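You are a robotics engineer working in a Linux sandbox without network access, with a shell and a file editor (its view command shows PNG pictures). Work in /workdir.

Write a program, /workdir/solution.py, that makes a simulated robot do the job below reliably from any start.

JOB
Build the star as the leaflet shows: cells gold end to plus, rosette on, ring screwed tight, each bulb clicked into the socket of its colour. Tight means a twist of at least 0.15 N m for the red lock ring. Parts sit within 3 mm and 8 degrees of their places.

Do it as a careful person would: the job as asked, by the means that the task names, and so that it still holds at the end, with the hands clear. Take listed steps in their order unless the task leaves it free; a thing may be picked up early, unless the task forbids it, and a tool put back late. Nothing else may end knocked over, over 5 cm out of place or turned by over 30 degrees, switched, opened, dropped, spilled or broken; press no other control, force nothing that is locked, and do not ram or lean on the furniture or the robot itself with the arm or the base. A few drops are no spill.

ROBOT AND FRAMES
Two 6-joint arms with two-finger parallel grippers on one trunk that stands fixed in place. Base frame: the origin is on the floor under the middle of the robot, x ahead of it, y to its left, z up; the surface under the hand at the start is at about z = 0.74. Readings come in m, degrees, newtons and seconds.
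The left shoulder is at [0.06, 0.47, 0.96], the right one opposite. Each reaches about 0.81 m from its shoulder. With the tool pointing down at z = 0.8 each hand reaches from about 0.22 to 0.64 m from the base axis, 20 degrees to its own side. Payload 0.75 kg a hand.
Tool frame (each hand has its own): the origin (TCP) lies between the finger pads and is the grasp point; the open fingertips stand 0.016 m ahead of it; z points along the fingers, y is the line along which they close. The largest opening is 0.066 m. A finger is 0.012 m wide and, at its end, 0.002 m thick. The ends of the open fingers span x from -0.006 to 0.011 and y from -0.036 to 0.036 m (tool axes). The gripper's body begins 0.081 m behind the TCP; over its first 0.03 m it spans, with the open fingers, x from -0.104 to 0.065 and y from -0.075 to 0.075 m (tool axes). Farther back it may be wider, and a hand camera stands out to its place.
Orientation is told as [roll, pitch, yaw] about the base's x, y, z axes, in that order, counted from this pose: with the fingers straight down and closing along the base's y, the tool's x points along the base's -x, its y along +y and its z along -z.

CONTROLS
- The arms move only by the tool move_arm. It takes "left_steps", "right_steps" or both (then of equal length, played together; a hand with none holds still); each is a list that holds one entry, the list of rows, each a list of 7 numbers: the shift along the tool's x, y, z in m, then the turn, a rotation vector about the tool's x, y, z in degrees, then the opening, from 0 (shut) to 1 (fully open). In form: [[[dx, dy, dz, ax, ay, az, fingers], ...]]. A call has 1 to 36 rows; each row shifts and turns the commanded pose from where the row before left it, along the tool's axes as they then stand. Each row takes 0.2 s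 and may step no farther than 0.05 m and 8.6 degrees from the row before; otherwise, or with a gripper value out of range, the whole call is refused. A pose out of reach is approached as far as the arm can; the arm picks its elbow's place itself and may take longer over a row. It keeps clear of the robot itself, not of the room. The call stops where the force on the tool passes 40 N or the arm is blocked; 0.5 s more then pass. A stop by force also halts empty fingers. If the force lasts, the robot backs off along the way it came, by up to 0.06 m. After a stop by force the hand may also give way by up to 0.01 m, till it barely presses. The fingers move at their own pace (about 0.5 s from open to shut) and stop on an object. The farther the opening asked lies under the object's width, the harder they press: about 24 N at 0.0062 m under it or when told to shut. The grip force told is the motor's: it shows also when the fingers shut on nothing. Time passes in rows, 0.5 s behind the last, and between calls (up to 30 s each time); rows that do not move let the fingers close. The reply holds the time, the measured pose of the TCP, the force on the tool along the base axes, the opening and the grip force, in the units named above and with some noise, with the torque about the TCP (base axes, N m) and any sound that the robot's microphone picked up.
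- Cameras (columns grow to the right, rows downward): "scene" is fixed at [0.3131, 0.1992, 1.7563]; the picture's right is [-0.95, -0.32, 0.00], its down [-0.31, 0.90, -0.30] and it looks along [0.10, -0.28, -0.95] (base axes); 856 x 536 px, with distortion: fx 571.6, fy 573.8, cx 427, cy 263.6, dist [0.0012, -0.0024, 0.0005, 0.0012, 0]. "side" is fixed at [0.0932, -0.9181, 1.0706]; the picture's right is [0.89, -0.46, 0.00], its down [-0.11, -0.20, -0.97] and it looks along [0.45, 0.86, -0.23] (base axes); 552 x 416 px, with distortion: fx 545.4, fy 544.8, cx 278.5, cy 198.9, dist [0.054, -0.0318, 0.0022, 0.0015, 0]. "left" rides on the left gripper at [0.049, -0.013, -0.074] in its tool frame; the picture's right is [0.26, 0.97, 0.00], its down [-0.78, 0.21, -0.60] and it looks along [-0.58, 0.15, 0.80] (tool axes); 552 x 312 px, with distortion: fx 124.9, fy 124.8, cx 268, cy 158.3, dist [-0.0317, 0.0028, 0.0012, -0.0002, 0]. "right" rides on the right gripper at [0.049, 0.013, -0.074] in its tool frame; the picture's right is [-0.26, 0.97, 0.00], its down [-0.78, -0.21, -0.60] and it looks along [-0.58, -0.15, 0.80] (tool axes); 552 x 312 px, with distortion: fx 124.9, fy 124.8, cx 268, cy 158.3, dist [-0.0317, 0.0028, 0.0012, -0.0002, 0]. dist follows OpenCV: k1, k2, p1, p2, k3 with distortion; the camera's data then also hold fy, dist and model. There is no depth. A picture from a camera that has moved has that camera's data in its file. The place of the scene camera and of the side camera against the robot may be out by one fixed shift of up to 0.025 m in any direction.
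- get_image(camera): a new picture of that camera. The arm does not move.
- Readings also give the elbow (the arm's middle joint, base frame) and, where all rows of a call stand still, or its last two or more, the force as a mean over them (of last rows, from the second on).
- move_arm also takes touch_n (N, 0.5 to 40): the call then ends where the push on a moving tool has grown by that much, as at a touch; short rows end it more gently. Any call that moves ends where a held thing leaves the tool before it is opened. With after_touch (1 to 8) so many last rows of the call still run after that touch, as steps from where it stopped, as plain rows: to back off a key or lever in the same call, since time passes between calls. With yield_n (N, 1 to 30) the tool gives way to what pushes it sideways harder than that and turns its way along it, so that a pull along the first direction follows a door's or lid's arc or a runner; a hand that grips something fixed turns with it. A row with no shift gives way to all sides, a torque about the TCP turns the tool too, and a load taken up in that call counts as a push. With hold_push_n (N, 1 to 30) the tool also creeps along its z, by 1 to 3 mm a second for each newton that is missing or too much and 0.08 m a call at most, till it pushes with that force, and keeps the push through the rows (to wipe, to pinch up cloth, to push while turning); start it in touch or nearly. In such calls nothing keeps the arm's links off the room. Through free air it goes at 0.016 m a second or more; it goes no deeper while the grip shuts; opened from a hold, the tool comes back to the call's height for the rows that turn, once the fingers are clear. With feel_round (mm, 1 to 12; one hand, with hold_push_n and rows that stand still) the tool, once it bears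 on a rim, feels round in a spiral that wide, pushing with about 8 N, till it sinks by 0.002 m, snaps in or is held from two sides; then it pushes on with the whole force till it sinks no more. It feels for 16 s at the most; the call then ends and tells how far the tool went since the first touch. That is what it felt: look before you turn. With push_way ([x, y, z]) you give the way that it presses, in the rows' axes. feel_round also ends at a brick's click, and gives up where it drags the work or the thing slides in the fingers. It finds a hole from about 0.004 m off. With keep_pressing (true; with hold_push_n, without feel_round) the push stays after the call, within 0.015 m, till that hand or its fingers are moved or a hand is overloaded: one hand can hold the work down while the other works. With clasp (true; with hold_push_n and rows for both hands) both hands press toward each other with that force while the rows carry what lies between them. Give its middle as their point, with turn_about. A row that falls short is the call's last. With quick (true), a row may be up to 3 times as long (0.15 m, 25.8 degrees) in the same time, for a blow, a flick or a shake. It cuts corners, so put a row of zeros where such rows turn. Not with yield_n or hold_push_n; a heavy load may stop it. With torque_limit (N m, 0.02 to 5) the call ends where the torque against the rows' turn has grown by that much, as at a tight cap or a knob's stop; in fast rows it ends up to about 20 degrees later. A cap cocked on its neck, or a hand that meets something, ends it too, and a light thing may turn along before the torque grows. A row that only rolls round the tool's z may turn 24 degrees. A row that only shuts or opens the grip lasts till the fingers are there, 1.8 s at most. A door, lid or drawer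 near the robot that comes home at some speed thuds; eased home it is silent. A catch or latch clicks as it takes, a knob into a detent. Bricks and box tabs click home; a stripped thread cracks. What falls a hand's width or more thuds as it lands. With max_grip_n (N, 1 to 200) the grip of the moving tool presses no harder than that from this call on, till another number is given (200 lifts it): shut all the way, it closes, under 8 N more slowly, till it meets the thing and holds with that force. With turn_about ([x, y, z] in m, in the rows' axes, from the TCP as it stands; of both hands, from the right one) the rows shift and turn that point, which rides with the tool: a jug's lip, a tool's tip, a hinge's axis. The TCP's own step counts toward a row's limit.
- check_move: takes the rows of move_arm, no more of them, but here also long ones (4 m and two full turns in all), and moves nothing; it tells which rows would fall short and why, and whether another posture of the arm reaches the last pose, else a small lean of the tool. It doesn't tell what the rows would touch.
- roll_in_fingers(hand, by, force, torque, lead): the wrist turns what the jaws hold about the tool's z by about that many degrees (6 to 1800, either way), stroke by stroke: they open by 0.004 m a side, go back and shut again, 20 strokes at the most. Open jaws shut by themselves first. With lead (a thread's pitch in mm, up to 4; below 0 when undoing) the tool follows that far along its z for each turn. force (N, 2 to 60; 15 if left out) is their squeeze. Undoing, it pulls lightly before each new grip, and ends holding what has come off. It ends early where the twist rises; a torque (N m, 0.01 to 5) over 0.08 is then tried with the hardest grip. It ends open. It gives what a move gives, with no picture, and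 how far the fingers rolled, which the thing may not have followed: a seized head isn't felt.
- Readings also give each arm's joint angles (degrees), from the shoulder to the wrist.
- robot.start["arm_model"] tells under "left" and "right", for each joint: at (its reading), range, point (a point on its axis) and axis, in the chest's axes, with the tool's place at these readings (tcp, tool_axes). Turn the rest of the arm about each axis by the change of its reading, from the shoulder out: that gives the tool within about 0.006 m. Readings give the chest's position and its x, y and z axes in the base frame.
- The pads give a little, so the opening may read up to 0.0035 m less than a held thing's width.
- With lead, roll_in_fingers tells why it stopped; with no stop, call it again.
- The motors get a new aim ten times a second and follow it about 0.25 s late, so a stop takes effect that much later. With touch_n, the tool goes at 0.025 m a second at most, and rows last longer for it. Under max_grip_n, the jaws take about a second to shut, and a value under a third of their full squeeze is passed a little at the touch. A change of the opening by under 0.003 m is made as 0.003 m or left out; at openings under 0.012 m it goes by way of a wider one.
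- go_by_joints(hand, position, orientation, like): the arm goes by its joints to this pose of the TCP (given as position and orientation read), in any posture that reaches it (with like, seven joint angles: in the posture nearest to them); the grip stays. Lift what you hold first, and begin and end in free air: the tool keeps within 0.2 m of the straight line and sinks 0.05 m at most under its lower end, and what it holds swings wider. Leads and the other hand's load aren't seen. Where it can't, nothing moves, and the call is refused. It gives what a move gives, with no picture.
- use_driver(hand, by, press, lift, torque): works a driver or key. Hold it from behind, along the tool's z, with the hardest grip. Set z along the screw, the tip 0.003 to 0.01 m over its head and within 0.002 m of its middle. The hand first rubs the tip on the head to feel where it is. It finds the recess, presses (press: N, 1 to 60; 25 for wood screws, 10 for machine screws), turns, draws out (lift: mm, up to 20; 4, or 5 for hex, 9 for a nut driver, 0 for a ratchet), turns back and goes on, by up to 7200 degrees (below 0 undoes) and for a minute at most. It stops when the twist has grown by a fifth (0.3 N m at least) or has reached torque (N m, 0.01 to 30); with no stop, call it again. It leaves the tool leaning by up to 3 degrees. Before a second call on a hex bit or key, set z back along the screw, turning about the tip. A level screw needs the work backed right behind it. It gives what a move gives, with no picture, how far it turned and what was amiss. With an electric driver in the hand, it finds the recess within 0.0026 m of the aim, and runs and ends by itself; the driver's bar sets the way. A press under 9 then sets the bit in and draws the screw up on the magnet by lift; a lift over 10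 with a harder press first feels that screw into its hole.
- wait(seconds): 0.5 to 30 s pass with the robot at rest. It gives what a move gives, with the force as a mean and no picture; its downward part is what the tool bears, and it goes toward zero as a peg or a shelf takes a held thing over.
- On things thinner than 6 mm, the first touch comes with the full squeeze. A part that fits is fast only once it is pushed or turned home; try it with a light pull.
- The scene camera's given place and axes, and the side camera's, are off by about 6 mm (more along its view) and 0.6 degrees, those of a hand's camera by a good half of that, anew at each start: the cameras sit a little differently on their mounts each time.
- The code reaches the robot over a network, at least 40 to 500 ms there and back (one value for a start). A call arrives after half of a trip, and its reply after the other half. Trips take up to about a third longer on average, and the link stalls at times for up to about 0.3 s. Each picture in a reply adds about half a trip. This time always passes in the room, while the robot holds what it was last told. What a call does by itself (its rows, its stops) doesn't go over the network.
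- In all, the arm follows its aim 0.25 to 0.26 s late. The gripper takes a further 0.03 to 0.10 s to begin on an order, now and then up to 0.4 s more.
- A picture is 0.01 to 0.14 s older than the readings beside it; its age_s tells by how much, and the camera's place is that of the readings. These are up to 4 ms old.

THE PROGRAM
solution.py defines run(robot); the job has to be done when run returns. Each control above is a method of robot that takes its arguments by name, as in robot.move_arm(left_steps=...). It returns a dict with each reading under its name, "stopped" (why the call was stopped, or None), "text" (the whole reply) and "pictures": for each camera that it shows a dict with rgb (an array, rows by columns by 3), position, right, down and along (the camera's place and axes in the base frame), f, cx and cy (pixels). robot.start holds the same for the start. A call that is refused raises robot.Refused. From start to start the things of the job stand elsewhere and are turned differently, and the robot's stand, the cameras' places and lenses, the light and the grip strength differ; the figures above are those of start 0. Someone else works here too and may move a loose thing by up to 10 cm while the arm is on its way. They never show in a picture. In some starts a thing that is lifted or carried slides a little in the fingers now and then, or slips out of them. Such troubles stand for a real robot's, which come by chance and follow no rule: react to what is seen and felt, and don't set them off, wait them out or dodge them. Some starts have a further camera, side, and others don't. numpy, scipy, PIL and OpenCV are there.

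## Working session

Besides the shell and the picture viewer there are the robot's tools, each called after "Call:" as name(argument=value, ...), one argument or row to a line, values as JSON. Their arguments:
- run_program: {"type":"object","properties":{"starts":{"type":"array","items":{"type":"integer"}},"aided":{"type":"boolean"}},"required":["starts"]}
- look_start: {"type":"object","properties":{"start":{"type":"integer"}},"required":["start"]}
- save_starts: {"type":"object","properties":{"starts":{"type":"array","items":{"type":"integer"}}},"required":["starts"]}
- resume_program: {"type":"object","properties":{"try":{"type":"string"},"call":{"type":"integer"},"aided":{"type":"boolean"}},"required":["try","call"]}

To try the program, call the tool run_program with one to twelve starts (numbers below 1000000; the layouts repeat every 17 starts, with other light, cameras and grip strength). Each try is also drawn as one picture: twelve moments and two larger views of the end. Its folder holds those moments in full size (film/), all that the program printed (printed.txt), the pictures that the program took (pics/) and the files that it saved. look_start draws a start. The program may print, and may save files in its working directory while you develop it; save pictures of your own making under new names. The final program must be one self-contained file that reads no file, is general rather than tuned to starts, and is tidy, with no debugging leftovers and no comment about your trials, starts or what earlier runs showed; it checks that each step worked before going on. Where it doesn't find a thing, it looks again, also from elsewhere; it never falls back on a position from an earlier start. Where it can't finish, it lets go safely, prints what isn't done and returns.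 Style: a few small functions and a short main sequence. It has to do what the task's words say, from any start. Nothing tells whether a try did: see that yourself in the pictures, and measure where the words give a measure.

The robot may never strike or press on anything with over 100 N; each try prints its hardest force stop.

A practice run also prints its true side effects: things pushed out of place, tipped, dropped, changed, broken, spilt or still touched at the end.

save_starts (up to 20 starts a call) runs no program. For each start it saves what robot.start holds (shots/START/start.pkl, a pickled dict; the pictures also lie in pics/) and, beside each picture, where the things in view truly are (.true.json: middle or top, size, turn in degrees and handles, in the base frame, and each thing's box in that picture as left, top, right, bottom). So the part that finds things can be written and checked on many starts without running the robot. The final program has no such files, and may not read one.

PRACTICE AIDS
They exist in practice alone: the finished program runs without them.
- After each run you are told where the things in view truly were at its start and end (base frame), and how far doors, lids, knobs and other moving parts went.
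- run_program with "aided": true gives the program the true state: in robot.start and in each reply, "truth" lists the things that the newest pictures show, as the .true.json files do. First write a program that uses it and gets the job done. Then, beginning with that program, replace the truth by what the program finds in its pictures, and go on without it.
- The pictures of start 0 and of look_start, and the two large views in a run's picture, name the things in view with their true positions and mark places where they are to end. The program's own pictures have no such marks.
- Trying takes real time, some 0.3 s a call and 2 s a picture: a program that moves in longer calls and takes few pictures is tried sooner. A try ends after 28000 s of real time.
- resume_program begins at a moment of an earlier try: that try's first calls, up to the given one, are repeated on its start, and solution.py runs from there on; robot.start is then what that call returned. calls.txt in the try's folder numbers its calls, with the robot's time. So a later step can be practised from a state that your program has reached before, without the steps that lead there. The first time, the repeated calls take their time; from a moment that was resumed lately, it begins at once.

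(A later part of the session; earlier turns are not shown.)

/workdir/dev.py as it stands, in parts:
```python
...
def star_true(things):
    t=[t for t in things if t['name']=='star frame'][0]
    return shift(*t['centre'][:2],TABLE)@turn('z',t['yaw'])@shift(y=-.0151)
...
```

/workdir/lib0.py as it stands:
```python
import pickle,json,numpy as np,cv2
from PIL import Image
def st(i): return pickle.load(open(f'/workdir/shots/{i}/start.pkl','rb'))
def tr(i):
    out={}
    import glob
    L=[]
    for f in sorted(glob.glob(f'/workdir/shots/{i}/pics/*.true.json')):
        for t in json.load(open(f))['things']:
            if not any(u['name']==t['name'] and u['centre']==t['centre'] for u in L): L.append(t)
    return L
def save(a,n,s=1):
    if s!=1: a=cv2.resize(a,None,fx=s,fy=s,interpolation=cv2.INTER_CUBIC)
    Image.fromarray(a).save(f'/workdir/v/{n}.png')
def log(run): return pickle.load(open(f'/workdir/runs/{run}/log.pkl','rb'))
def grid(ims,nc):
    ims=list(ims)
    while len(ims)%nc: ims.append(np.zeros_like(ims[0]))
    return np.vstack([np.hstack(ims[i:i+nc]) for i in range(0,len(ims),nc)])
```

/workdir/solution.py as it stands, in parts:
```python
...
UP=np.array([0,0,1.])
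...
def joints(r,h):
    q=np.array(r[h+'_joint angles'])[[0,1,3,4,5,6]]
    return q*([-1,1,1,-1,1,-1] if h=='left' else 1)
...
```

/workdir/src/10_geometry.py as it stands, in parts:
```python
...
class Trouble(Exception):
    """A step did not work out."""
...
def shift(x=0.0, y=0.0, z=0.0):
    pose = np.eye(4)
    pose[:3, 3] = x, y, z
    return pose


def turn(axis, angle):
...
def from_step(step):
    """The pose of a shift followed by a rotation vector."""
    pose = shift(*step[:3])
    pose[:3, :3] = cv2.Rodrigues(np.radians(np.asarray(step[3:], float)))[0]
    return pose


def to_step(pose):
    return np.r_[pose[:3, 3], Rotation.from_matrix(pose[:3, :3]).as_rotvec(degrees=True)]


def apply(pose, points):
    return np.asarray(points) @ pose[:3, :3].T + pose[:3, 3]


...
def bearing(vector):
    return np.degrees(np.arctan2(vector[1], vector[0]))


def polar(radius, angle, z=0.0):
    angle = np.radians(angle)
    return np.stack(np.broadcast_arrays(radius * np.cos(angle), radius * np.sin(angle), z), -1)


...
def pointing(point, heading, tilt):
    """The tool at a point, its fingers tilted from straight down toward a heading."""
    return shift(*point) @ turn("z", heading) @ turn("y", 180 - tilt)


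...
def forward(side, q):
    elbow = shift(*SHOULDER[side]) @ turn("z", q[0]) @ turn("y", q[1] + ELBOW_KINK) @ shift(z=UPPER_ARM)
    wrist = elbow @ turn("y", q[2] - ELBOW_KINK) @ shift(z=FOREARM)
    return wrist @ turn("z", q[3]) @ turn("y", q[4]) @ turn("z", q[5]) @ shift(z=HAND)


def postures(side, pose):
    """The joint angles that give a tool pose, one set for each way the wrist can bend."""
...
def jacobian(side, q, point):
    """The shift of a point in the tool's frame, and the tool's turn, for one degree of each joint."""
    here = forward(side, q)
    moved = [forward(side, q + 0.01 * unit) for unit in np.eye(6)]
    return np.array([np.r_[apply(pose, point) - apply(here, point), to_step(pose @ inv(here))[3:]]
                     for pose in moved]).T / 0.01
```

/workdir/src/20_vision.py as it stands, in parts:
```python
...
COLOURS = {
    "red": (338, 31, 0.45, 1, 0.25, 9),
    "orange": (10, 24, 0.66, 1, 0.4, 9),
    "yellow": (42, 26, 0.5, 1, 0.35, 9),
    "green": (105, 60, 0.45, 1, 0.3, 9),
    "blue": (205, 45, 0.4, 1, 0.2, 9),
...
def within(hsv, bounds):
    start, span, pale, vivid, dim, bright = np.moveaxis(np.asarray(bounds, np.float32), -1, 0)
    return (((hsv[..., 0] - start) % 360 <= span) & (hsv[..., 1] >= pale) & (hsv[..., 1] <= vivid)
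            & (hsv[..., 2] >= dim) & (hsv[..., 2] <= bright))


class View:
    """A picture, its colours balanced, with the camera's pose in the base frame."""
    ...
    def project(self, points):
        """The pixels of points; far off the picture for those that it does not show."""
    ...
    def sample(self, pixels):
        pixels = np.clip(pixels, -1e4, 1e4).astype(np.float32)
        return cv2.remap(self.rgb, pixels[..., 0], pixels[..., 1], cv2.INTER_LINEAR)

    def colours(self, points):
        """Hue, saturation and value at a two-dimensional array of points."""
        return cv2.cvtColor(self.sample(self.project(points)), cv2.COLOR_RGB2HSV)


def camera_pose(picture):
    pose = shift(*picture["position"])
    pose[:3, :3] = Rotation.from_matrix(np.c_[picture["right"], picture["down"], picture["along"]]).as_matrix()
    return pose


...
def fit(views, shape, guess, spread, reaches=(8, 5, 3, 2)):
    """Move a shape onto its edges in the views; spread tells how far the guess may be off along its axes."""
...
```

View /workdir/v/g.png

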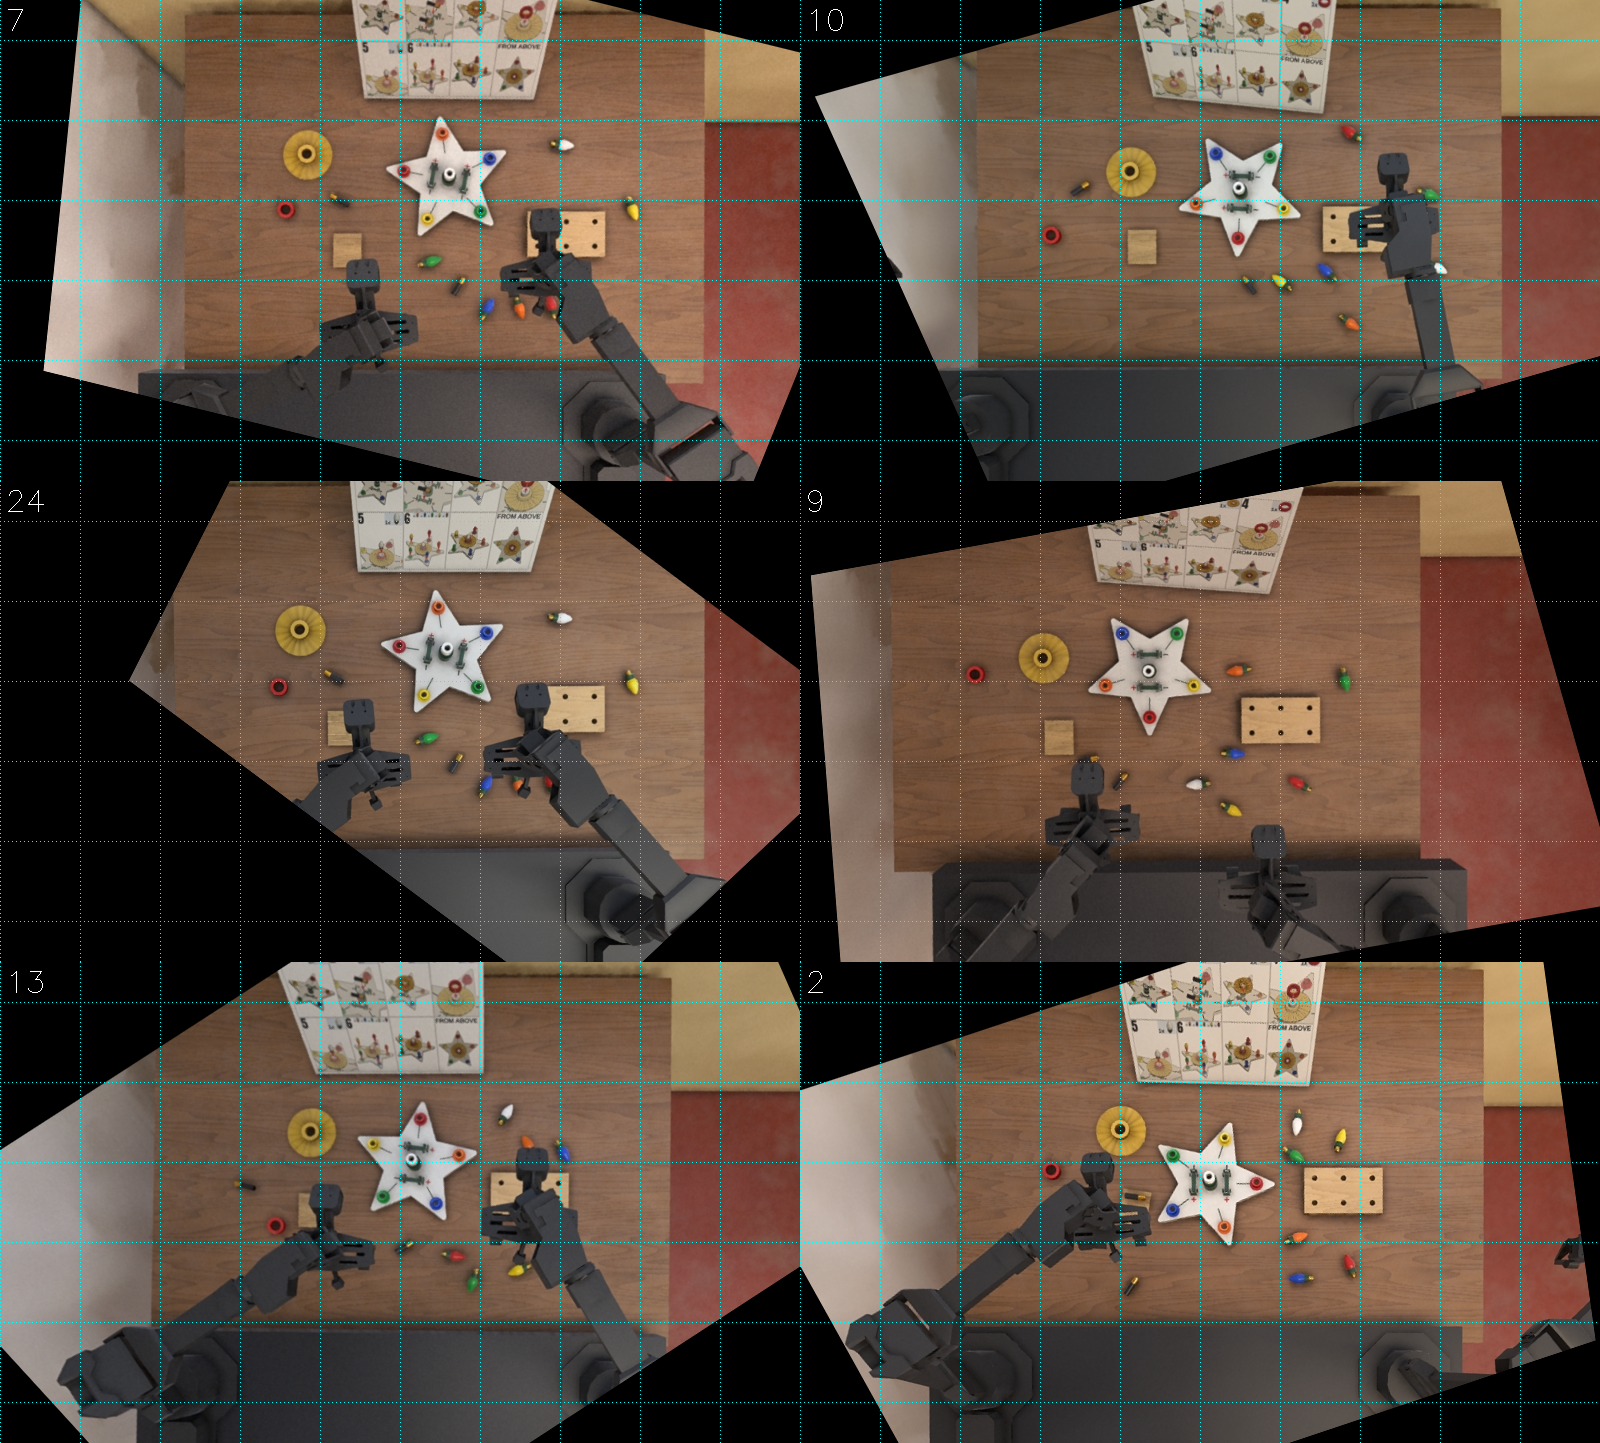

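```bash
cd /workdir; cat >> src/20_vision.py <<'E'

MAP_CORNER, MAP_SIZE = np.array([0.17, -0.72]), np.array([0.66, 1.44])
TABLE_TINT = np.array([0.59, 0.45, 0.355])


def map_points(z, step):
    """A level grid over the table; rows go along x and columns along y."""
    x, y = (MAP_CORNER[k] + step * np.arange(round(MAP_SIZE[k] / step)) for k in (0, 1))
    return np.stack(np.broadcast_arrays(x[:, None], y, z), -1)


def white_of(picture, pose, cast):
    """The colour of white in a picture: its level from the table, its cast from the star's board if in view."""
    raw = View(picture, pose, 1.0)
    rgb = raw.sample(raw.project(map_points(TABLE, 0.005)[14:-14, 34:-34])).reshape(1, -1, 3)
    hsv = cv2.cvtColor(rgb, cv2.COLOR_RGB2HSV)
    wood = within(hsv, (0, 45, 0.2, 0.7, 45, 255))
    if wood.sum() < 50:
        return 220 * (np.ones(3) if cast is None else cast)
    white = np.median(rgb[wood], 0) / TABLE_TINT
    if cast is not None:
        white = white[0] * cast
    board = within(cv2.cvtColor((rgb / white).astype(np.float32), cv2.COLOR_RGB2HSV), COLOURS["white"])
    board &= rgb.max(2) < 252
    if cast is None and board.sum() > 300:
        white = white[0] * np.median(rgb[board] / rgb[board][:, :1], 0)
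    return white

E
cat > src/40_finding.py <<'E'

# ----------------------------------------------------------------- finding

LEVEL = (0.01, 0.01, 0.003, 0.6, 0.6, 4)


def find_star(view, spread=LEVEL):
    """Match the white outline all over the table, then turn it by the colours of the sockets."""
    step, half = 0.004, 46
    white = within(view.colours(map_points(TABLE + BOARD, step)), COLOURS["white"]).astype(np.float32)
    matches = []
    for yaw in range(0, 72, 6):
        corners = apply(turn("z", yaw), STAR_CORNERS)[:, 1::-1] / step + half
        body = cv2.fillPoly(np.zeros((2 * half + 1,) * 2, np.float32), [np.round(corners).astype(np.int32)], 1)
        mask = 2.5 * body - 1.5 * cv2.dilate(body, np.ones((13, 13)))
        match = cv2.filter2D(white, -1, mask, borderType=cv2.BORDER_CONSTANT) / body.sum()
        place = MAP_CORNER + step * np.array(np.unravel_index(match.argmax(), match.shape))
        matches.append((match.max(), yaw, *place))
    score, yaw, x, y = max(matches)
    poses = [shift(x, y, TABLE) @ turn("z", yaw + 72 * k) for k in range(5)]
    disc = polar(np.array([[0.008], [0.013]]), np.arange(0, 360, 30), BOARD)
    guess = max(poses, key=lambda pose: sum(within(view.colours(apply(pose, disc + centre)), COLOURS[colour]).sum()
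                                            for colour, centre in SOCKETS.items()))
    found = fit([view], star_shape, guess, spread)
    return found if score > 0.2 and found.count > 70 else None

E
cat > src/50_arm.py <<'E'

# -------------------------------------------------------------------- arms

FULL_OPENING = 0.066
TRAVEL_HEIGHT = 0.90
# Points of the gripper that may hang lowest.
HAND_CORNERS = np.array([[0, 0, 0.016], [0.065, 0, -0.081], [-0.104, 0, -0.094], [0, 0.075, -0.081], [0, -0.075, -0.081]])


def between(a, b, part):
    step = to_step(inv(a) @ b)
    return a @ from_step(part * step)


def row_count(a, b, stride, swing=6.0):
    step = to_step(inv(a) @ b)
    return int(max(norm(step[:3]) / stride, norm(step[3:]) / swing)) + 1


class Arm:
    """One arm: its calibration, its camera and moves that make up for the friction in its joints.

    Joint angles here are true ones, the readings plus the calibrated offsets.
    """

    def __init__(self, robot, side):
        self.robot, self.side, self.reply = robot, side, robot.start
        self.offsets, self.mount_error, self.cast = np.zeros(6), np.zeros(6), None
        self.command = self.read_pose()
        self.mount = inv(self.command) @ camera_pose(robot.start["pictures"][side])
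        self.read_q = self.aim = self.read_joints(self.command)
        self.opening = FULL_OPENING
        # How far each joint rests from its aim after turning backward (row 0) or forward (row 1).
        self.lags = np.array([[0.12, 1.5, 0.5, 0.2, 0.45, 0.2], [-0.12, -0.4, -0.3, -0.2, 0.0, -0.2]])
        self.lag = self.lags.mean(0)

    def reading(self, name):
        return self.reply[f"{self.side}_{name}"]

    def read_pose(self):
        roll, pitch, yaw = self.reading("orientation")
        return (shift(*self.reading("position")) @ turn("z", yaw) @ turn("y", pitch) @ turn("x", roll)
                @ turn("y", 180))

    def read_joints(self, pose, doubt=0.04):
        """The joint readings, made finer by the tool pose read with them."""
        q = np.delete(self.reading("joint angles"), 2) * ([-1, 1, 1, -1, 1, -1] if self.side == "left" else 1)
        scale = np.repeat([1e-4, 0.05], 3)
        for _ in range(1 if doubt < 0.1 else 2):
            here = forward(self.side, q)
            miss = np.r_[pose[:3, 3] - here[:3, 3], to_step(pose @ inv(here))[3:]] / scale
            slopes = jacobian(self.side, q, np.zeros(3)) / scale[:, None]
            q = q + np.linalg.solve(slopes.T @ slopes + np.eye(6) / doubt**2, slopes.T @ miss)
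        return q

    @property
    def q(self):
        return self.read_q + self.offsets

    @property
    def pose(self):
        return forward(self.side, self.q)

    def camera(self, tool):
        return tool @ self.mount @ from_step(self.mount_error)

    def look(self):
        picture = self.robot.get_image(camera=self.side)["pictures"][self.side]
        self.read_q = self.read_joints(camera_pose(picture) @ inv(self.mount), 0.5)
        pose = self.camera(self.pose)
        return View(picture, pose, white_of(picture, pose, self.cast))

    def solve(self, pose, near=None):
        """Joint angles for a pose with the wrist well bent, or the nearest to given ones; None if out of reach."""
        options = [q for q in postures(self.side, pose)
                   if np.all((q - self.offsets > JOINT_LOW - (near is not None) * 4)
                             & (q - self.offsets < JOINT_HIGH + (near is not None) * 4))]
        if near is not None:
            return min(options, key=lambda q: np.abs(q - near).sum(), default=None)
        return next((q for q in options if q[4] > 20), None)

    def take(self, reply):
        self.reply = reply
        self.read_q = self.read_joints(self.read_pose())
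        if "commanded pose is now" in (reply["stopped"] or ""):
            self.command, self.aim, self.lag = self.read_pose(), self.read_q, np.zeros(6)

    def send(self, aims, **options):
        """Play a list of motor aims as rows; tells whether they ran to their end."""
        rows = []
        for aim in aims:
            start, end = self.command, forward(self.side, aim)
            count = row_count(start, end, 0.048, 8.4)
            step = to_step(inv(start) @ between(start, end, 1 / count))
            for k in range(1, count + 1):
                pose = between(start, end, k / count)
                rows.append([*to_step(inv(self.command) @ pose).tolist(), self.opening / FULL_OPENING])
                self.command = pose
            self.aim = aim
        for first in range(0, len(rows), 36):
            self.take(self.robot.move_arm(**{f"{self.side}_steps": [rows[first:first + 36]]}, **options))
            if self.reply["stopped"]:
                return False
        return True

    def follow(self, path, hold=1, free=True, **options):
        """Go through joint angles, each joint aiming ahead by its lag; in free air the lags are learnt."""
        aims, start, last = [], self.q, self.q
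        ways = np.zeros(6, int)
        for q in path:
            turning = np.abs(q - last) > 0.03
            ways = np.where(turning, q > last, ways)
            self.lag = np.where(turning, self.lags[ways, range(6)], self.lag)
            last = np.where(turning, q, last)
            aims.append(q - self.offsets - self.lag)
        done = self.send(aims + aims[-1:] * hold, **options)
        if done and free:
            short = self.q - path[-1]
            for joint in np.flatnonzero(np.abs(last - start) > 0.03):
                self.lags[ways[joint], joint] += np.clip(0.8 * short[joint], -0.5, 0.5)
        return done

    def line(self, goal, stride=0.02, **options):
        """Go straight to a pose."""
        start, path = self.pose, [self.q]
        count = row_count(start, goal, stride)
        for k in range(1, count + 1):
            path.append(self.solve(between(start, goal, k / count), path[-1]))
            if path[-1] is None:
                raise Trouble(f"the {self.side} hand cannot reach a pose")
        return self.follow(path[1:], **options)

    def settle(self, goal, tolerance=0.001, point=(0, 0, 0), tries=4):
        """Correct until a point of the tool is where the goal puts it."""
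        for _ in range(tries):
            if norm((apply(self.pose, point) - apply(goal, point)) * [1, 1, 0.6]) < tolerance:
                break
            self.line(goal, hold=2)

    def raised(self, q, height):
        """The same tool attitude with the whole gripper above a height, as far as the arm reaches."""
        pose = forward(self.side, q)
        rise = max(0.0, height - apply(pose, HAND_CORNERS)[:, 2].min())
        inward = (SHOULDER[self.side] - pose[:3, 3]) * [1, 1, 0]
        for draw in np.arange(0, 0.2, 0.02):
            higher = self.solve(shift(*(rise * UP + draw * inward)) @ pose, q)
            if higher is not None:
                return higher
        return q

    def sweep(self, a, b, stride=0.035):
        count = max(row_count(forward(self.side, a), forward(self.side, b), stride), int(np.abs(b - a).max() / 7) + 1)
        return [a + (b - a) * k / count for k in range(1, count + 1)]

    def travel(self, goal, height=TRAVEL_HEIGHT):
        """Rise, swing over and come down to a pose."""
        end = self.solve(goal)
        if end is None:
            raise Trouble(f"the {self.side} hand cannot reach a pose")
        up, over = self.raised(self.q, height), self.raised(end, height)
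        path = (self.sweep(self.q, up) + [self.raised(q, height) for q in self.sweep(up, over)]
                + self.sweep(over, end, 0.025))
        if not self.follow(path, hold=2):
            raise Trouble(f"the {self.side} hand was {self.reply['stopped']}")

    def fingers(self, opening, **options):
        self.opening = opening
        self.send([self.aim], **options)
        return self.reading("opening")

    def park(self):
        sign = np.sign(SHOULDER[self.side][1])
        rest = pointing([0.25, 0.6 * sign, 1.0], 35 * sign, 0)
        if gap(self.pose, rest) > 0.03:
            self.travel(rest)

    def anchor(self):
        """Command the present aim as an absolute pose, so that both sides count rows from the same one."""
        roll, pitch, yaw = Rotation.from_matrix((self.command @ turn("y", 180))[:3, :3]).as_euler("xyz", degrees=True)
        self.take(self.robot.go_by_joints(hand=self.side, position=self.command[:3, 3].tolist(),
                                          orientation=[roll, pitch, yaw]))


# ------------------------------------------------------------- calibration

Sighting = namedtuple("Sighting", "arm session read_q seen root")


def sight_star(arm, session, guess):
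    """Measure the star in the hand camera's frame; None if it cannot be made out."""
    view = arm.look()
    loose = (0.02, 0.02, 0.015, 5, 5, 6)
    found = fit([view], star_shape, guess, loose, (10, 7, 4, 3, 2))
    if found.count < 150:
        other = find_star(view, loose)
        other = other and fit([view], star_shape, other.pose, loose)
        found = other if other and other.count > found.count else found
    if found.count < 100:
        return None
    if arm.cast is None:
        white = white_of(view.picture, view.pose, None)
        arm.cast = white / white[0]
    covariance = inv(found.weights + np.diag(1 / np.square(loose))) + np.diag(np.repeat([0.0005, 0.1], 3)**2)
    return Sighting(arm, session, arm.read_q, inv(view.pose) @ found.pose, np.linalg.cholesky(inv(covariance)).T)


def calibrate(arms, sightings, stars):
    """Fit joint offsets and camera mounts so that all sightings of a session agree; gives the stars' poses."""
    spread = np.r_[np.tile([2, 0.5, 0.5, 4, 2, 4, 0.003, 0.003, 0.004, 0.35, 0.35, 0.35], 2), 0.002,
                   np.tile([0.1, 0.1, 30], len(stars))]

    def unpack(values):
        values = values * spread
        for k, arm in enumerate(arms):
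            arm.offsets, arm.mount_error = values[12 * k:12 * k + 6], values[12 * k + 6:12 * k + 12]
        return [shift(star[0, 3] + x, star[1, 3] + y, TABLE + values[24]) @ turn("z", bearing(star[:, 0]) + yaw)
                for star, (x, y, yaw) in zip(stars, values[25:].reshape(-1, 3))]

    def misses(values):
        poses = unpack(values)
        return np.concatenate([values] + [
            root @ to_step(inv(arm.camera(forward(arm.side, q + arm.offsets)) @ seen) @ poses[session])
            for arm, session, q, seen, root in sightings])

    rough = least_squares(misses, np.zeros(len(spread)), max_nfev=6)
    return unpack(least_squares(misses, rough.x, loss="soft_l1", f_scale=2, max_nfev=10).x)

E
cat > exlog.py <<'E'

import pickle,time
LOG=[]
np.set_printoptions(linewidth=200,suppress=True,precision=2)
_look=Arm.look
def look(self):
    v=_look(self)
    LOG.append(dict(h=self.side,pic=v.picture,pose=v.pose,tool=self.pose,read_q=self.read_q,n=self.robot._n,truth=self.reply.get('truth'),opening=self.reading('opening'),tag=TAG[0],cast=self.cast))
    return v
Arm.look=look
TAG=['']
def dump(**kw): pickle.dump(dict(views=LOG,**kw),open('log.pkl','wb'))
def true(r,name): return [t for t in r['truth'] if t['name']==name]
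def mm(step): return np.round(np.asarray(step)*[1e3,1e3,1e3,1,1,1],1)
def scene(robot):
    p=robot.get_image(camera='scene')['pictures']['scene'];pose=camera_pose(p);return View(p,pose,white_of(p,pose,None))
def setup(robot):
    arms=[Arm(robot,s) for s in('left','right')]
    for a in arms: a.park();a.anchor()
    v=scene(robot);star=find_star(v).pose
    S=[]
    for a in arms:
        hd=bearing(star[:3,3]-SHOULDER[a.side])
        for dh,tilt,roll,z in((0,25,0,.93),(35,35,0,.88),(30,10,-60,.9),(0,0,0,.87),(-30,10,60,.9),(-35,35,0,.88),(0,45,0,.87)):
            for back in np.arange(-.02,.3,.02):
                T=pointing(star[:3,3]*[1,1,0]-polar(back,hd,-z),hd+dh,tilt)@turn('z',roll)
                if a.solve(T) is not None: break
            else: continue
            a.travel(T,.85);s=sight_star(a,0,star)
            print(a.side,back.round(2),mm(to_step(inv(T)@a.pose)),s is not None)
            if s:
                S.append(s)
        a.park()
    star=calibrate(arms,S,[star])[0]
    for a in arms: print(a.side,a.offsets,mm(a.mount_error),a.lags.round(2).tolist())
    print('star',star[:3,3]*1e3,bearing(star[:,0]))
    for s in S: print(mm(to_step(inv(s.arm.camera(forward(s.arm.side,s.read_q+s.arm.offsets))@s.seen)@star)))
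    return arms,star
E
cat > e3.py <<'E'
def run(robot):
  try:
    arms,star=setup(robot)
    things=robot.start['truth']
    t=[t for t in things if t['name']=='star frame'][0];print('true',apply(shift(*t['centre'])@turn('z',t['yaw']),[0,-.0151,0])*1e3,t['yaw'])
    for a in arms:
        for t in things:
            n=t['name'];p=np.array(t['centre']);hd=bearing(p-SHOULDER[a.side]);d=norm((p-SHOULDER[a.side])[:2])
            if n in('star frame','bulb holder','cell rest','leaflet') or ('bulb' in n)!=(a.side=='right'):continue
            TAG[0]=t
            for dh,tilt,z,roll in((0,10,.80,0),(25,35,.785,0),(0,10,.79,80)):
                for tt in(tilt,tilt+15,tilt+25):
                    T=pointing([*p[:2],z],hd+dh,tt)@turn('z',roll)
                    if a.solve(T) is not None and apply(T,HAND_CORNERS)[:,2].min()>.765: break
                else: continue
                a.travel(T,.83);e=[mm(to_step(inv(T)@a.pose))[:3]]
                for k in range(2): a.line(T,hold=2);e.append(mm(to_step(inv(T)@a.pose))[:3])
                print(n,*e);a.look()
        a.park()
  finally: dump()
E
cat src/[0-9]*.py exlog.py e3.py > solution.py; cat > t.py <<'E'
from dev import *
import time
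for i in range(34):
    p=st(i)['pictures']['scene'];pose=camera_pose(p);t=time.time();v=View(p,pose,white_of(p,pose,None));f=find_star(v)
    print(i,f and (f.count,np.round(to_step(inv(star_true(tr(i)))@f.pose)*[1e3,1e3,1e3,1,1,1],1)),round(time.time()-t,2),end=' | ' if i%2==0 else '\n')
E
python3 t.py
```

```text
0 (247, array([-7. ,  4.2, -1.6, -0.6,  0.2,  0.2])) 0.16 | 1 (282, array([-9.6,  4. ,  3.2,  0.1, -0.2,  0.5])) 0.15
2 (292, array([-12.7,   0.2,   5.6,  -0.3,   0.4,  -0.3])) 0.14 | 3 (147, array([-15.2,  -8.7,   1.7,  -0.5,   0.3,  -0.5])) 0.13
4 (257, array([-10.2,  -0.1,  -5.5,   0.3,   0.3,  -0.4])) 0.13 | 5 (285, array([19. ,  4.8, -1.1,  0.1, -0. ,  0.9])) 0.14
6 (231, array([ -7. , -18.2,  -3.4,  -0.9,   0. ,   0.5])) 0.14 | 7 (268, array([ 7.4, -6.9, -3.8, -0. ,  0.1,  0.1])) 0.13
8 (283, array([  2.7, -21.7,  -2.8,  -0.2,   0.3,  -0.4])) 0.14 | 9 (294, array([ 8.5,  6.5,  8.2, -0.4, -0.4, -0.1])) 0.14
10 (296, array([  3.1, -13.2,   3. ,  -0.3,  -0.1,   0.6])) 0.14 | 11 (304, array([ 5.5, -8.5, -3.1, -0.1, -0.1,  0.3])) 0.14
12 (278, array([-1.3, 14.3, 11.2,  0.6, -0.2,  0. ])) 0.14 | 13 (265, array([20.1, 12.5, -5.8, -0.6, -0.7, -0.4])) 0.14
14 (169, array([11.5, 11.9,  2.3,  0.3, -0.1,  0.8])) 0.14 | 15 (274, array([-8.5, 23.1,  2.3,  0.3, -0.1, -0. ])) 0.14
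16 (264, array([-8.6, 11.3,  1.9, -0. ,  0.1,  0.2])) 0.14 | 17 (242, array([-14.5,  -9.3,  -4.6,  -0.6,  -0.4,   0. ])) 0.14
18 (223, array([13.8, -2.4,  0.8,  0. , -0.1, -0.7])) 0.14 | 19 (185, array([-7.7,  4.6, -4.3,  0. , -0.4,  0.2])) 0.14
20 (297, array([3.6, 5.7, 2.3, 0. , 0.3, 0.6])) 0.14 | 21 (283, array([15.8, 22. ,  1. ,  0.4, -0.4,  0.1])) 0.14
22 (289, array([ 6.2, 17.7,  8.6, -0.4,  0.1,  0.4])) 0.14 | 23 (284, array([-3. ,  2.1,  0.5, -0. ,  0.2,  0.8])) 0.14
24 (282, array([15.4,  5.7, 11.3,  0.3, -0.8,  0.7])) 0.14 | 25 (245, array([ 3.9, -2.2, -3. , -0.2,  0.5, -0.2])) 0.14
26 (289, array([ 1.2, 19.6, -0.6,  0.4,  0. , -0.2])) 0.14 | 27 (286, array([20.4,  6.1,  0.4, -0.2, -0.3,  0.4])) 0.14
28 (246, array([23.9, 10.9, -1. , -0.1, -0.3,  0.5])) 0.14 | 29 (292, array([-3.4, 14.1,  1.6,  0.1,  0.2, -0.9])) 0.14
30 (254, array([23.3, 17.5, -0.3,  0.2,  0.1, -0.4])) 0.14 | 31 (290, array([  8.4, -14.8,  -2.7,  -0.5,   0. ,   0.7])) 0.14
32 (289, array([2.9, 3.1, 2. , 0. , 0.2, 0.8])) 0.14 | 33 (261, array([-17.2, -17.5,  -0.4,  -0.5,   0.5,   0.2])) 0.13
```

Call:
run_program(
  starts=[0,19,11],
  aided=true,
)

```text
start 0: the program ran to its end; ended at 378 s after 150 calls; force stops 0; side effects: none; picture: runs/006_start0/film.png
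truly, at the start (base frame, m): star frame middle [0.594, -0.065, 0.771], turned 179.0 degrees; gold rosette middle [0.713, 0.17, 0.746], turned 95.0 degrees; green bulb middle [0.405, -0.199, 0.751], turned 11.0 degrees; white bulb middle [0.593, -0.486, 0.751], turned 21.0 degrees; red bulb middle [0.423, -0.294, 0.751], turned -116.0 degrees; orange bulb middle [0.725, -0.36, 0.751], turned -97.0 degrees; blue bulb middle [0.346, -0.365, 0.751], turned -121.0 degrees; yellow bulb middle [0.692, -0.272, 0.751], turned -1.0 degrees; penlight cell middle [0.332, 0.161, 0.747], turned 37.0 degrees; penlight cell middle [0.388, 0.214, 0.747], turned 108.0 degrees; red lock ring middle [0.574, 0.287, 0.746], turned 98.0 degrees; bulb holder middle [0.56, -0.35, 0.749], turned -90.0 degrees; cell rest middle [0.52, 0.19, 0.744], turned -90.0 degrees
truly, at the end (base frame, m): star frame middle [0.594, -0.065, 0.771], turned 179.0 degrees; gold rosette middle [0.713, 0.17, 0.746], turned 95.0 degrees; green bulb middle [0.405, -0.199, 0.751], turned 11.0 degrees; white bulb middle [0.593, -0.486, 0.751], turned 21.0 degrees; red bulb middle [0.423, -0.294, 0.751], turned -116.0 degrees; orange bulb middle [0.725, -0.36, 0.751], turned -97.0 degrees; blue bulb middle [0.346, -0.365, 0.751], turned -121.0 degrees; yellow bulb middle [0.692, -0.272, 0.751], turned -1.0 degrees; penlight cell middle [0.332, 0.161, 0.747], turned 37.0 degrees; penlight cell middle [0.388, 0.214, 0.747], turned 108.0 degrees; red lock ring middle [0.574, 0.287, 0.746], turned 98.0 degrees
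ue
left [ 1.5  -0.25 -0.09 -4.69  1.16  3.56] [ 1.  -0.7 -1.1 -0.1  0.1  0.1] [[0.14, 1.22, 0.97, 0.22, 0.17, 0.09], [-0.11, 0.54, 0.03, -0.15, -0.24, -0.14]]
right [-0.05  0.16  0.28 -1.77  1.7   1.08] [-0.9  2.3  1.8  0.  -0.   0. ] [[-0.01, 2.09, 0.51, 0.1, 0.1, 0.39], [-0.09, 0.47, 0.02, -0.09, -0.17, -0.16]]
star [590.43 -56.66 738.75] 178.78704172487156
[-0.2  0.   0.1 -0.   0.   0. ]
[ 0.   0.2  0.  -0.1  0.   0.1]
[ 0.3 -0.1  0.7 -0.  -0.1 -0.1]
[-0.7 -0.1 -1.1  0.1  0.1  0.1]
[ 0.3 -0.1  0.1  0.2 -0.  -0.1]
[-0.1 -0.3 -0.1  0.1  0.  -0. ]
[ 0.   0.4  0.1 -0.1 -0.1  0. ]
[ 0.  -0.4  0.6  0.1  0.2 -0.1]
[-0.1  0.7  0.2  0.1 -0.1 -0.1]
[ 0.3  0.2  0.2  0.2 -0.   0. ]
[-0.   0.2 -0.2 -0.   0.3  0. ]
[ 0.1  0.3 -0.1  0.1 -0.2  0. ]
[ 0.5 -0.2 -0.1 -0.2 -0.2  0.1]
[-0.9 -0.5 -0.1 -0.1 -0.1  0.1]
true [594.26 -49.9  771.  ] 179.0
penlight cell [-1.5 -0.9 -3.6] [-0.2 -0.8 -0.6] [-1.5  0.5 -0.5]
penlight cell [ 0.6 -1.4  1.1] [ 0.1 -1.4  1. ] [1.7 1.8 0.7]
penlight cell [ 1.5 -2.2  0.4] [ 1.7 -2.5  1.4] [-0.2  0.  -0.2]
penlight cell [-0.6  0.2 -0.5] [-0.2  0.2  0.3] [1.3 0.1 0.9]
penlight cell [-0.3  0.1 -0.9] [ 0.  -0.  -0.1] [0.5 0.6 0.9]
penlight cell [ 1.5 -1.4  2.4] [ 0.3 -1.9  2.5] [ 1.7 -1.2  2.2]
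red lock ring [ 0.9 -1.4 -1.5] [1.  0.6 0.6] [1.1 0.9 1.5]
red lock ring [ 2.  -0.4 -0.8] [ 1.6  2.7 -0.1] [1.  2.1 1.3]
red lock ring [ 0.2  1.9 -0.7] [0.3 0.6 0.6] [-0.2  0.4 -0.7]
green bulb [-2.7 -2.1 -2.2] [-0.1 -0.9  0.6] [0.7 0.5 0.3]
green bulb [-1.9 -0.9 -0.1] [-0.9 -0.4  0.4] [-0.7 -0.7  0.4]
green bulb [ 1.4 -0.9  0.7] [-1.6 -2.1  0.8] [-1.  -1.1  0.5]
white bulb [0.5 3.1 2. ] [-0.6 -0.4  0.6] [-0.5  0.9  0.3]
white bulb [-1.1  0.3 -1.3] [ 1.   0.1 -0.2] [-0.1  0.7  0.6]
white bulb [ 0.2 -0.5  0.2] [ 0.  -0.1  0.4] [ 0.2  1.4 -0.1]
red bulb [ 1.1 -2.4  0.1] [ 0.8 -0.3  1.3] [ 0.   0.2 -0. ]
red bulb [-1.7  0.  -0.4] [-2.3 -1.   0.3] [-1.4 -0.6 -0.3]
red bulb [ 3.1  1.5 -1.5] [ 0.  -0.8  1.1] [-0.5  0.7 -1.2]
orange bulb [1.9 0.9 3.4] [5.2 0.6 6.8] [ 7.8 -0.5  9.7]
orange bulb [ 0.6  0.4 -0.4] [ 2.8 -0.3  1. ] [-2.4  0.3 -0.9]
orange bulb [ 0.5  3.4 -2.6] [-0.  -1.2  1.5] [ 1.4 -3.1  2.4]
blue bulb [-6.3 -0.4 -3.3] [-2.  -0.1  0.4] [-4.6 -0.2 -4.8]
blue bulb [-5.3 -3.2 -0.7] [-0.7  0.7  0.6] [-2.9 -0.7 -1.8]
blue bulb [-0.3 -1.1 -0.7] [ 0.7 -2.6  0.9] [ 0.6 -0.6  0.5]
yellow bulb [ 4.2 -0.1  4.5] [ 0.6 -0.6  0.6] [-0.  -0.8  0.2]
yellow bulb [4.2 1.7 2.2] [2.6 3.6 2.7] [2.7 0.1 1.1]
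yellow bulb [-0.3  2.7 -0.7] [-0.4  2.2 -1. ] [-0.4  0.5  0.2]

start 19: the program ran to its end; ended at 334 s after 156 calls; force stops 0; side effects: none; picture: runs/006_start19/film.png
truly, at the start (base frame, m): star frame middle [0.528, -0.041, 0.771], turned 180.0 degrees; gold rosette middle [0.661, 0.192, 0.746], turned -178.0 degrees; green bulb middle [0.599, -0.23, 0.751], turned 163.0 degrees; white bulb middle [0.677, -0.239, 0.751], turned 96.0 degrees; red bulb middle [0.328, -0.367, 0.751], turned -58.0 degrees; orange bulb middle [0.395, -0.236, 0.751], turned -145.0 degrees; blue bulb middle [0.298, -0.248, 0.751], turned 14.0 degrees; yellow bulb middle [0.634, -0.343, 0.751], turned -95.0 degrees; penlight cell middle [0.28, 0.167, 0.747], turned -33.0 degrees; penlight cell middle [0.496, 0.155, 0.753], turned -98.0 degrees; red lock ring middle [0.562, 0.36, 0.746], turned -111.0 degrees; cell rest middle [0.473, 0.159, 0.744], turned -98.0 degrees; bulb holder middle [0.51, -0.35, 0.749], turned -90.0 degrees
truly, at the end (base frame, m): star frame middle [0.528, -0.041, 0.771], turned 180.0 degrees; gold rosette middle [0.661, 0.192, 0.746], turned -178.0 degrees; green bulb middle [0.599, -0.23, 0.751], turned 163.0 degrees; white bulb middle [0.677, -0.239, 0.751], turned 96.0 degrees; red bulb middle [0.328, -0.367, 0.751], turned -58.0 degrees; orange bulb middle [0.395, -0.236, 0.751], turned -145.0 degrees; blue bulb middle [0.298, -0.248, 0.751], turned 14.0 degrees; yellow bulb middle [0.634, -0.343, 0.751], turned -95.0 degrees; penlight cell middle [0.28, 0.167, 0.747], turned -33.0 degrees; penlight cell middle [0.496, 0.155, 0.753], turned -98.0 degrees; red lock ring middle [0.562, 0.36, 0.746], turned -111.0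 degrees; bulb holder middle [0.51, -0.35, 0.749], turned -90.0 degrees
]
right [-0.87 -0.12 -0.26  2.78  0.02  1.46] [0.4 1.  1.5 0.2 0.2 0.2] [[0.3, 2.32, 0.15, -0.03, 0.58, -0.19], [-0.13, 0.6, 0.18, 0.22, -0.37, 0.13]]
star [530.3  -26.82 739.96] 179.7199624308194
[-0.2 -0.1  0.5 -0.2  0.1  0.1]
[ 0.2  0.3 -0.1 -0.  -0.  -0.1]
[ 0.2 -0.4  0.3  0.1 -0.2 -0.1]
[-0.3 -0.4 -0.2 -0.   0.1 -0. ]
[ 0.1 -0.1 -0.   0.4 -0.  -0. ]
[ 0.  -0.3 -0.   0.  -0.   0. ]
[-0.   0.5  0.   0.1 -0.2 -0.1]
[-0.2  0.1  0.3  0.1  0.  -0.1]
[-0.2  0.3 -0.2 -0.  -0.   0. ]
[ 0.   0.1  0.2 -0.2  0.   0.1]
[ 0.2  0.2 -0.7 -0.   0.2  0.1]
[ 0.1  0.5  0.1 -0.1 -0.4  0. ]
[ 0.2 -0.6  0.4 -0.2 -0.1 -0. ]
[ 0.1 -0.1  0.1 -0.2 -0.3  0.2]
true [528.  -25.9 771. ] 180.0
gold rosette [ 7.3 -1.9  5. ] [ 2.1 -2.6  3.1] [-1.9 -1.5 -0.6]
gold rosette [1.9 2.3 3.8] [0.1 0.1 3.4] [ 2.3 -0.5  3.4]
gold rosette [ 1.7 -2.4  1. ] [ 0.4  4.1 -3.7] [ 1.6 -2.5  2.1]
penlight cell [-4.4 -0.9 -4.9] [-0.9 -0.8 -0.3] [ 1.2 -0.2  0.9]
penlight cell [-10.5   0.8 -13.2] [-10.   1. -13.] [ -9.6   1.1 -12.9]
penlight cell [  3.   -0.9 -13.4] [ 1.4 -3.7 -9.4] [ 3.4 -5.4 -6.1]
penlight cell [ 8.1 -1.4  6.5] [ -8.4  -0.6 -24.3] [-2.9 -1.  -1.1]
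penlight cell [ 5.2 -5.3 -3. ] [5.9 7.5 0.2] [-19.9  -8.9 -20.7]
penlight cell [ 0.2 -3.4  2.4] [ -1.8   7.6 -19.4] [ 4.8  4.8 -2. ]
red lock ring [ 0.7 -0.6 -0.3] [1.  2.3 1.4] [ -6.6   0.9 -15.4]
red lock ring [ 7.4 -6.3 -5. ] [10.5  5.  -1.4] [ 6.9 -4.3 -0.5]
red lock ring [ 1.7 -2.3  4.6] [ -1.    5.9 -11.3] [ 6.6 -1.5  2.7]
green bulb [-1.6  1.9 -2.1] [-1.5 -1.9  0.8] [ 1.8 -1.4  2.1]
green bulb [-0.7 -0.7 -1.9] [ 1.7 -0.2  0.4] [2.8 1.  1. ]
green bulb [-0.4  0.1 -0. ] [-1.1  0.3  0.6] [ 0.2 -2.7  1.1]
white bulb [-0.7 -0.7  1.1] [ 0.7 -1.4  2.1] [5.5 0.3 5.5]
white bulb [-2.4 -2.6 -2. ] [-0.2 -1.  -0.1] [3.3 1.1 2.2]
white bulb [ 1.5 -1.4  0.3] [ 1.7 -1.1  0.9] [ 0.6 -1.5  0.3]
red bulb [-4.   1.3 -3.6] [-0.7  1.   0. ] [-0.   0.2  0.3]
red bulb [-1.   0.2 -0.5] [-0.9 -1.4  0.6] [-7.  -3.2 -3.8]
orange bulb [-0.7 -3.7  1.2] [-1.2 -1.  -1.5] [1.6 2.6 0.4]
orange bulb [-0.7 -3.2 -1.1] [1.6 1.8 0.1] [-2.9 -1.1 -1.3]
orange bulb [-0.8 -1.7  0.5] [ 0.  -1.8  0.5] [-0.1 -0.4  0.2]
blue bulb [-0.7  1.1 -1.2] [ 0.2 -2.5  0.4] [-1.9 -0.9 -2.2]
blue bulb [-2.1 -1.1 -0.1] [-0.9 -0.9  0.4] [-0.6 -0.2  0.4]
blue bulb [ 2.5 -1.5  2.2] [ 1.6 -0.8  1.7] [-0.5 -0.2 -0.5]
yellow bulb [ 3.1 -3.6  2.1] [-0.1 -3.4  2.1] [ 0.8 -1.9  1.2]
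yellow bulb [-0.1  1.2 -0.7] [ 0.4 -0.   0.1] [1.2 0.2 0.7]
yellow bulb [ 4.1  0.5 -0. ] [ 0.  -1.7  2.7] [-0.1 -1.1  3.2]

start 11: the program ran to its end; ended at 354 s after 157 calls; force stops 0; side effects: none; picture: runs/006_start11/film.png
truly, at the start (base frame, m): star frame middle [0.577, 0.005, 0.771], turned -89.0 degrees; gold rosette middle [0.681, 0.298, 0.746], turned 36.0 degrees; green bulb middle [0.647, -0.479, 0.751], turned -46.0 degrees; white bulb middle [0.314, -0.362, 0.751], turned 12.0 degrees; red bulb middle [0.604, -0.178, 0.751], turned 33.0 degrees; orange bulb middle [0.536, -0.215, 0.777], turned -91.0 degrees; blue bulb middle [0.391, -0.19, 0.751], turned -63.0 degrees; yellow bulb middle [0.304, -0.122, 0.751], turned -34.0 degrees; penlight cell middle [0.39, -0.044, 0.747], turned 122.0 degrees; penlight cell middle [0.464, 0.316, 0.747], turned 81.0 degrees; red lock ring middle [0.46, 0.406, 0.746], turned 42.0 degrees; bulb holder middle [0.504, -0.284, 0.749], turned -91.0 degrees; cell rest middle [0.473, 0.239, 0.744], turned -65.0 degrees
truly, at the end (base frame, m): star frame middle [0.577, 0.005, 0.771], turned -89.0 degrees; gold rosette middle [0.681, 0.298, 0.746], turned 36.0 degrees; green bulb middle [0.647, -0.479, 0.751], turned -46.0 degrees; white bulb middle [0.314, -0.362, 0.751], turned 12.0 degrees; red bulb middle [0.604, -0.178, 0.751], turned 33.0 degrees; orange bulb middle [0.536, -0.215, 0.777], turned -91.0 degrees; blue bulb middle [0.391, -0.19, 0.751], turned -63.0 degrees; yellow bulb middle [0.304, -0.122, 0.751], turned -34.0 degrees; penlight cell middle [0.39, -0.044, 0.747], turned 122.0 degrees; penlight cell middle [0.464, 0.316, 0.747], turned 81.0 degrees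; red lock ring middle [0.46, 0.406, 0.746], turned 42.0 degrees
83, 0.28], [-0.09, 1.22, -0.22, -0.32, 0.03, -0.27]]
right [-0.08 -0.15  0.52  0.72  1.18  1.8 ] [ 2.1  1.7 -1.5 -0.   0.4  0.3] [[0.12, 2.18, 0.41, 0.04, 0.41, 0.06], [-0.09, 0.81, 0.05, -0.07, -0.4, 0.02]]
star [555.4    6.98 739.57] -88.42410227815144
[ 0.2  0.2  0.4  0.   0.  -0. ]
[ 0.9  0.1  0.1 -0.2 -0.2 -0.1]
[-0.3 -0.  -0.  -0.3 -0.1 -0. ]
[-1.2  0.2 -0.4  0.3 -0.1  0.1]
[ 0.4 -0.   0.3 -0.3 -0.4 -0.1]
[-0.6 -0.5 -0.3  0.   0.1 -0.1]
[-0.  -0.2  0.4  0.2 -0.1  0. ]
[ 0.3  0.3 -0.  -0.  -0.1 -0.1]
[ 0.3 -0.4  0.6  0.  -0.1  0.1]
[ 0.3  0.2 -0.4  0.1 -0.   0.1]
[ 0.3  0.  -0.1 -0.1 -0.   0.1]
[-0.3 -0.1  0.  -0.1  0.1  0.1]
[-0.5  0.2 -0.2 -0.2  0.3  0.1]
true [561.9    4.74 771.  ] -89.0
gold rosette [-3.1  0.8 -4.9] [3.6 0.5 0.6] [3.8 0.4 2.1]
gold rosette [-1.7 -1.2 -1.5] [-0.8 -1.5 -0.8] [ 1.6 -0.1  0.7]
gold rosette [ 0.5  2.2 -1.2] [ 0.4 -0.4  1.6] [ 0.8 -1.   0.2]
penlight cell [ 0.1 -0.4 -1.2] [ 2.2 -0.4  2.4] [0.2 0.  1.2]
penlight cell [-1.9 -0.6 -2. ] [ 1.7 -0.3  0.9] [1.2 0.2 0.6]
penlight cell [ 0.7 -1.   0.9] [-0.3 -1.7  2.9] [ 2.8 -0.6  1.5]
penlight cell [-4.2 -0.4 -3.2] [-2.7  0.6 -1. ] [-0.2  1.3  0.3]
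penlight cell [-4.6 -2.6  1.3] [-1.1  0.6 -0. ] [ 2.4  0.3 -0.1]
penlight cell [2.3 0.7 1.1] [-0.3 -0.2 -0.8] [-0.6 -0.1 -0.1]
red lock ring [-1.1  0.2 -0.1] [ 0.6  0.9 -0.2] [ 0.7  0.7 -0.4]
red lock ring [-0.4 -2.3 -0.1] [-1.5 -2.   0.1] [ 0.7 -0.5  0.2]
red lock ring [ 0.4 -0.9 -0.7] [ 0.5 -1.2  1.1] [-0.2  1.7 -0.3]
green bulb [-0.9  0.2 -2. ] [-0.4  0.7 -1.4] [-0.1  0.6 -1. ]
green bulb [-0.  -1.1  0.1] [0.5 1.  0.2] [1.1 0.3 0.2]
green bulb [1.1 0.9 0.1] [-0.1 -0.5  1.1] [-0.4 -2.1  1.3]
white bulb [-3.2  1.2 -2.5] [-1.3 -0.2 -0.3] [-2.2 -0.8 -2. ]
white bulb [-0.7 -1.4 -0.2] [2.1 0.5 0.4] [-1.2 -0.7 -1.1]
red bulb [6.7 1.1 7.5] [2.4 0.4 4.1] [ 4.7 -0.4  5.9]
red bulb [ 0.4 -0.2  0.9] [ 1.2 -0.6  1.2] [ 1.4 -0.4  1. ]
red bulb [ 0.9 -2.   2.6] [ 0.3 -1.8  2.4] [ 1.6 -0.8  2. ]
orange bulb [-1.3 -1.2 -0.8] [-0.6  0.7  0. ] [-0.5  0.2 -0.2]
orange bulb [ 3.8 -0.7 -0.4] [ 0.3 -1.  -0.2] [-0.7  0.6  0.5]
orange bulb [ 0.  -0.8  1.4] [ 0.4 -0.6  2.2] [ 1.4  1.4 -0.4]
blue bulb [ 0.1  0.2 -2.1] [ 0.7  0.6 -0.3] [ 0.9 -0.1  0.6]
blue bulb [ 3.6 -1.  -0.6] [ 0.5 -1.2 -0.5] [ 0.7 -0.2 -0.1]
blue bulb [ 0.9  0.2 -0.2] [ 1.1 -0.2  0.6] [-0.4  1.8 -3. ]
yellow bulb [ 0.1  0.2 -0.4] [ 2.6 -0.2  1.4] [-1.  -1.2 -1.4]
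yellow bulb [ 1.6 -0.4  0.2] [-0.6 -0.1 -0.2] [-1.1 -0.6 -0.2]
yellow bulb [-0.3  0.4 -0.4] [-0.2  0.1 -0.1] [-0.  -1.5  0.8]
```

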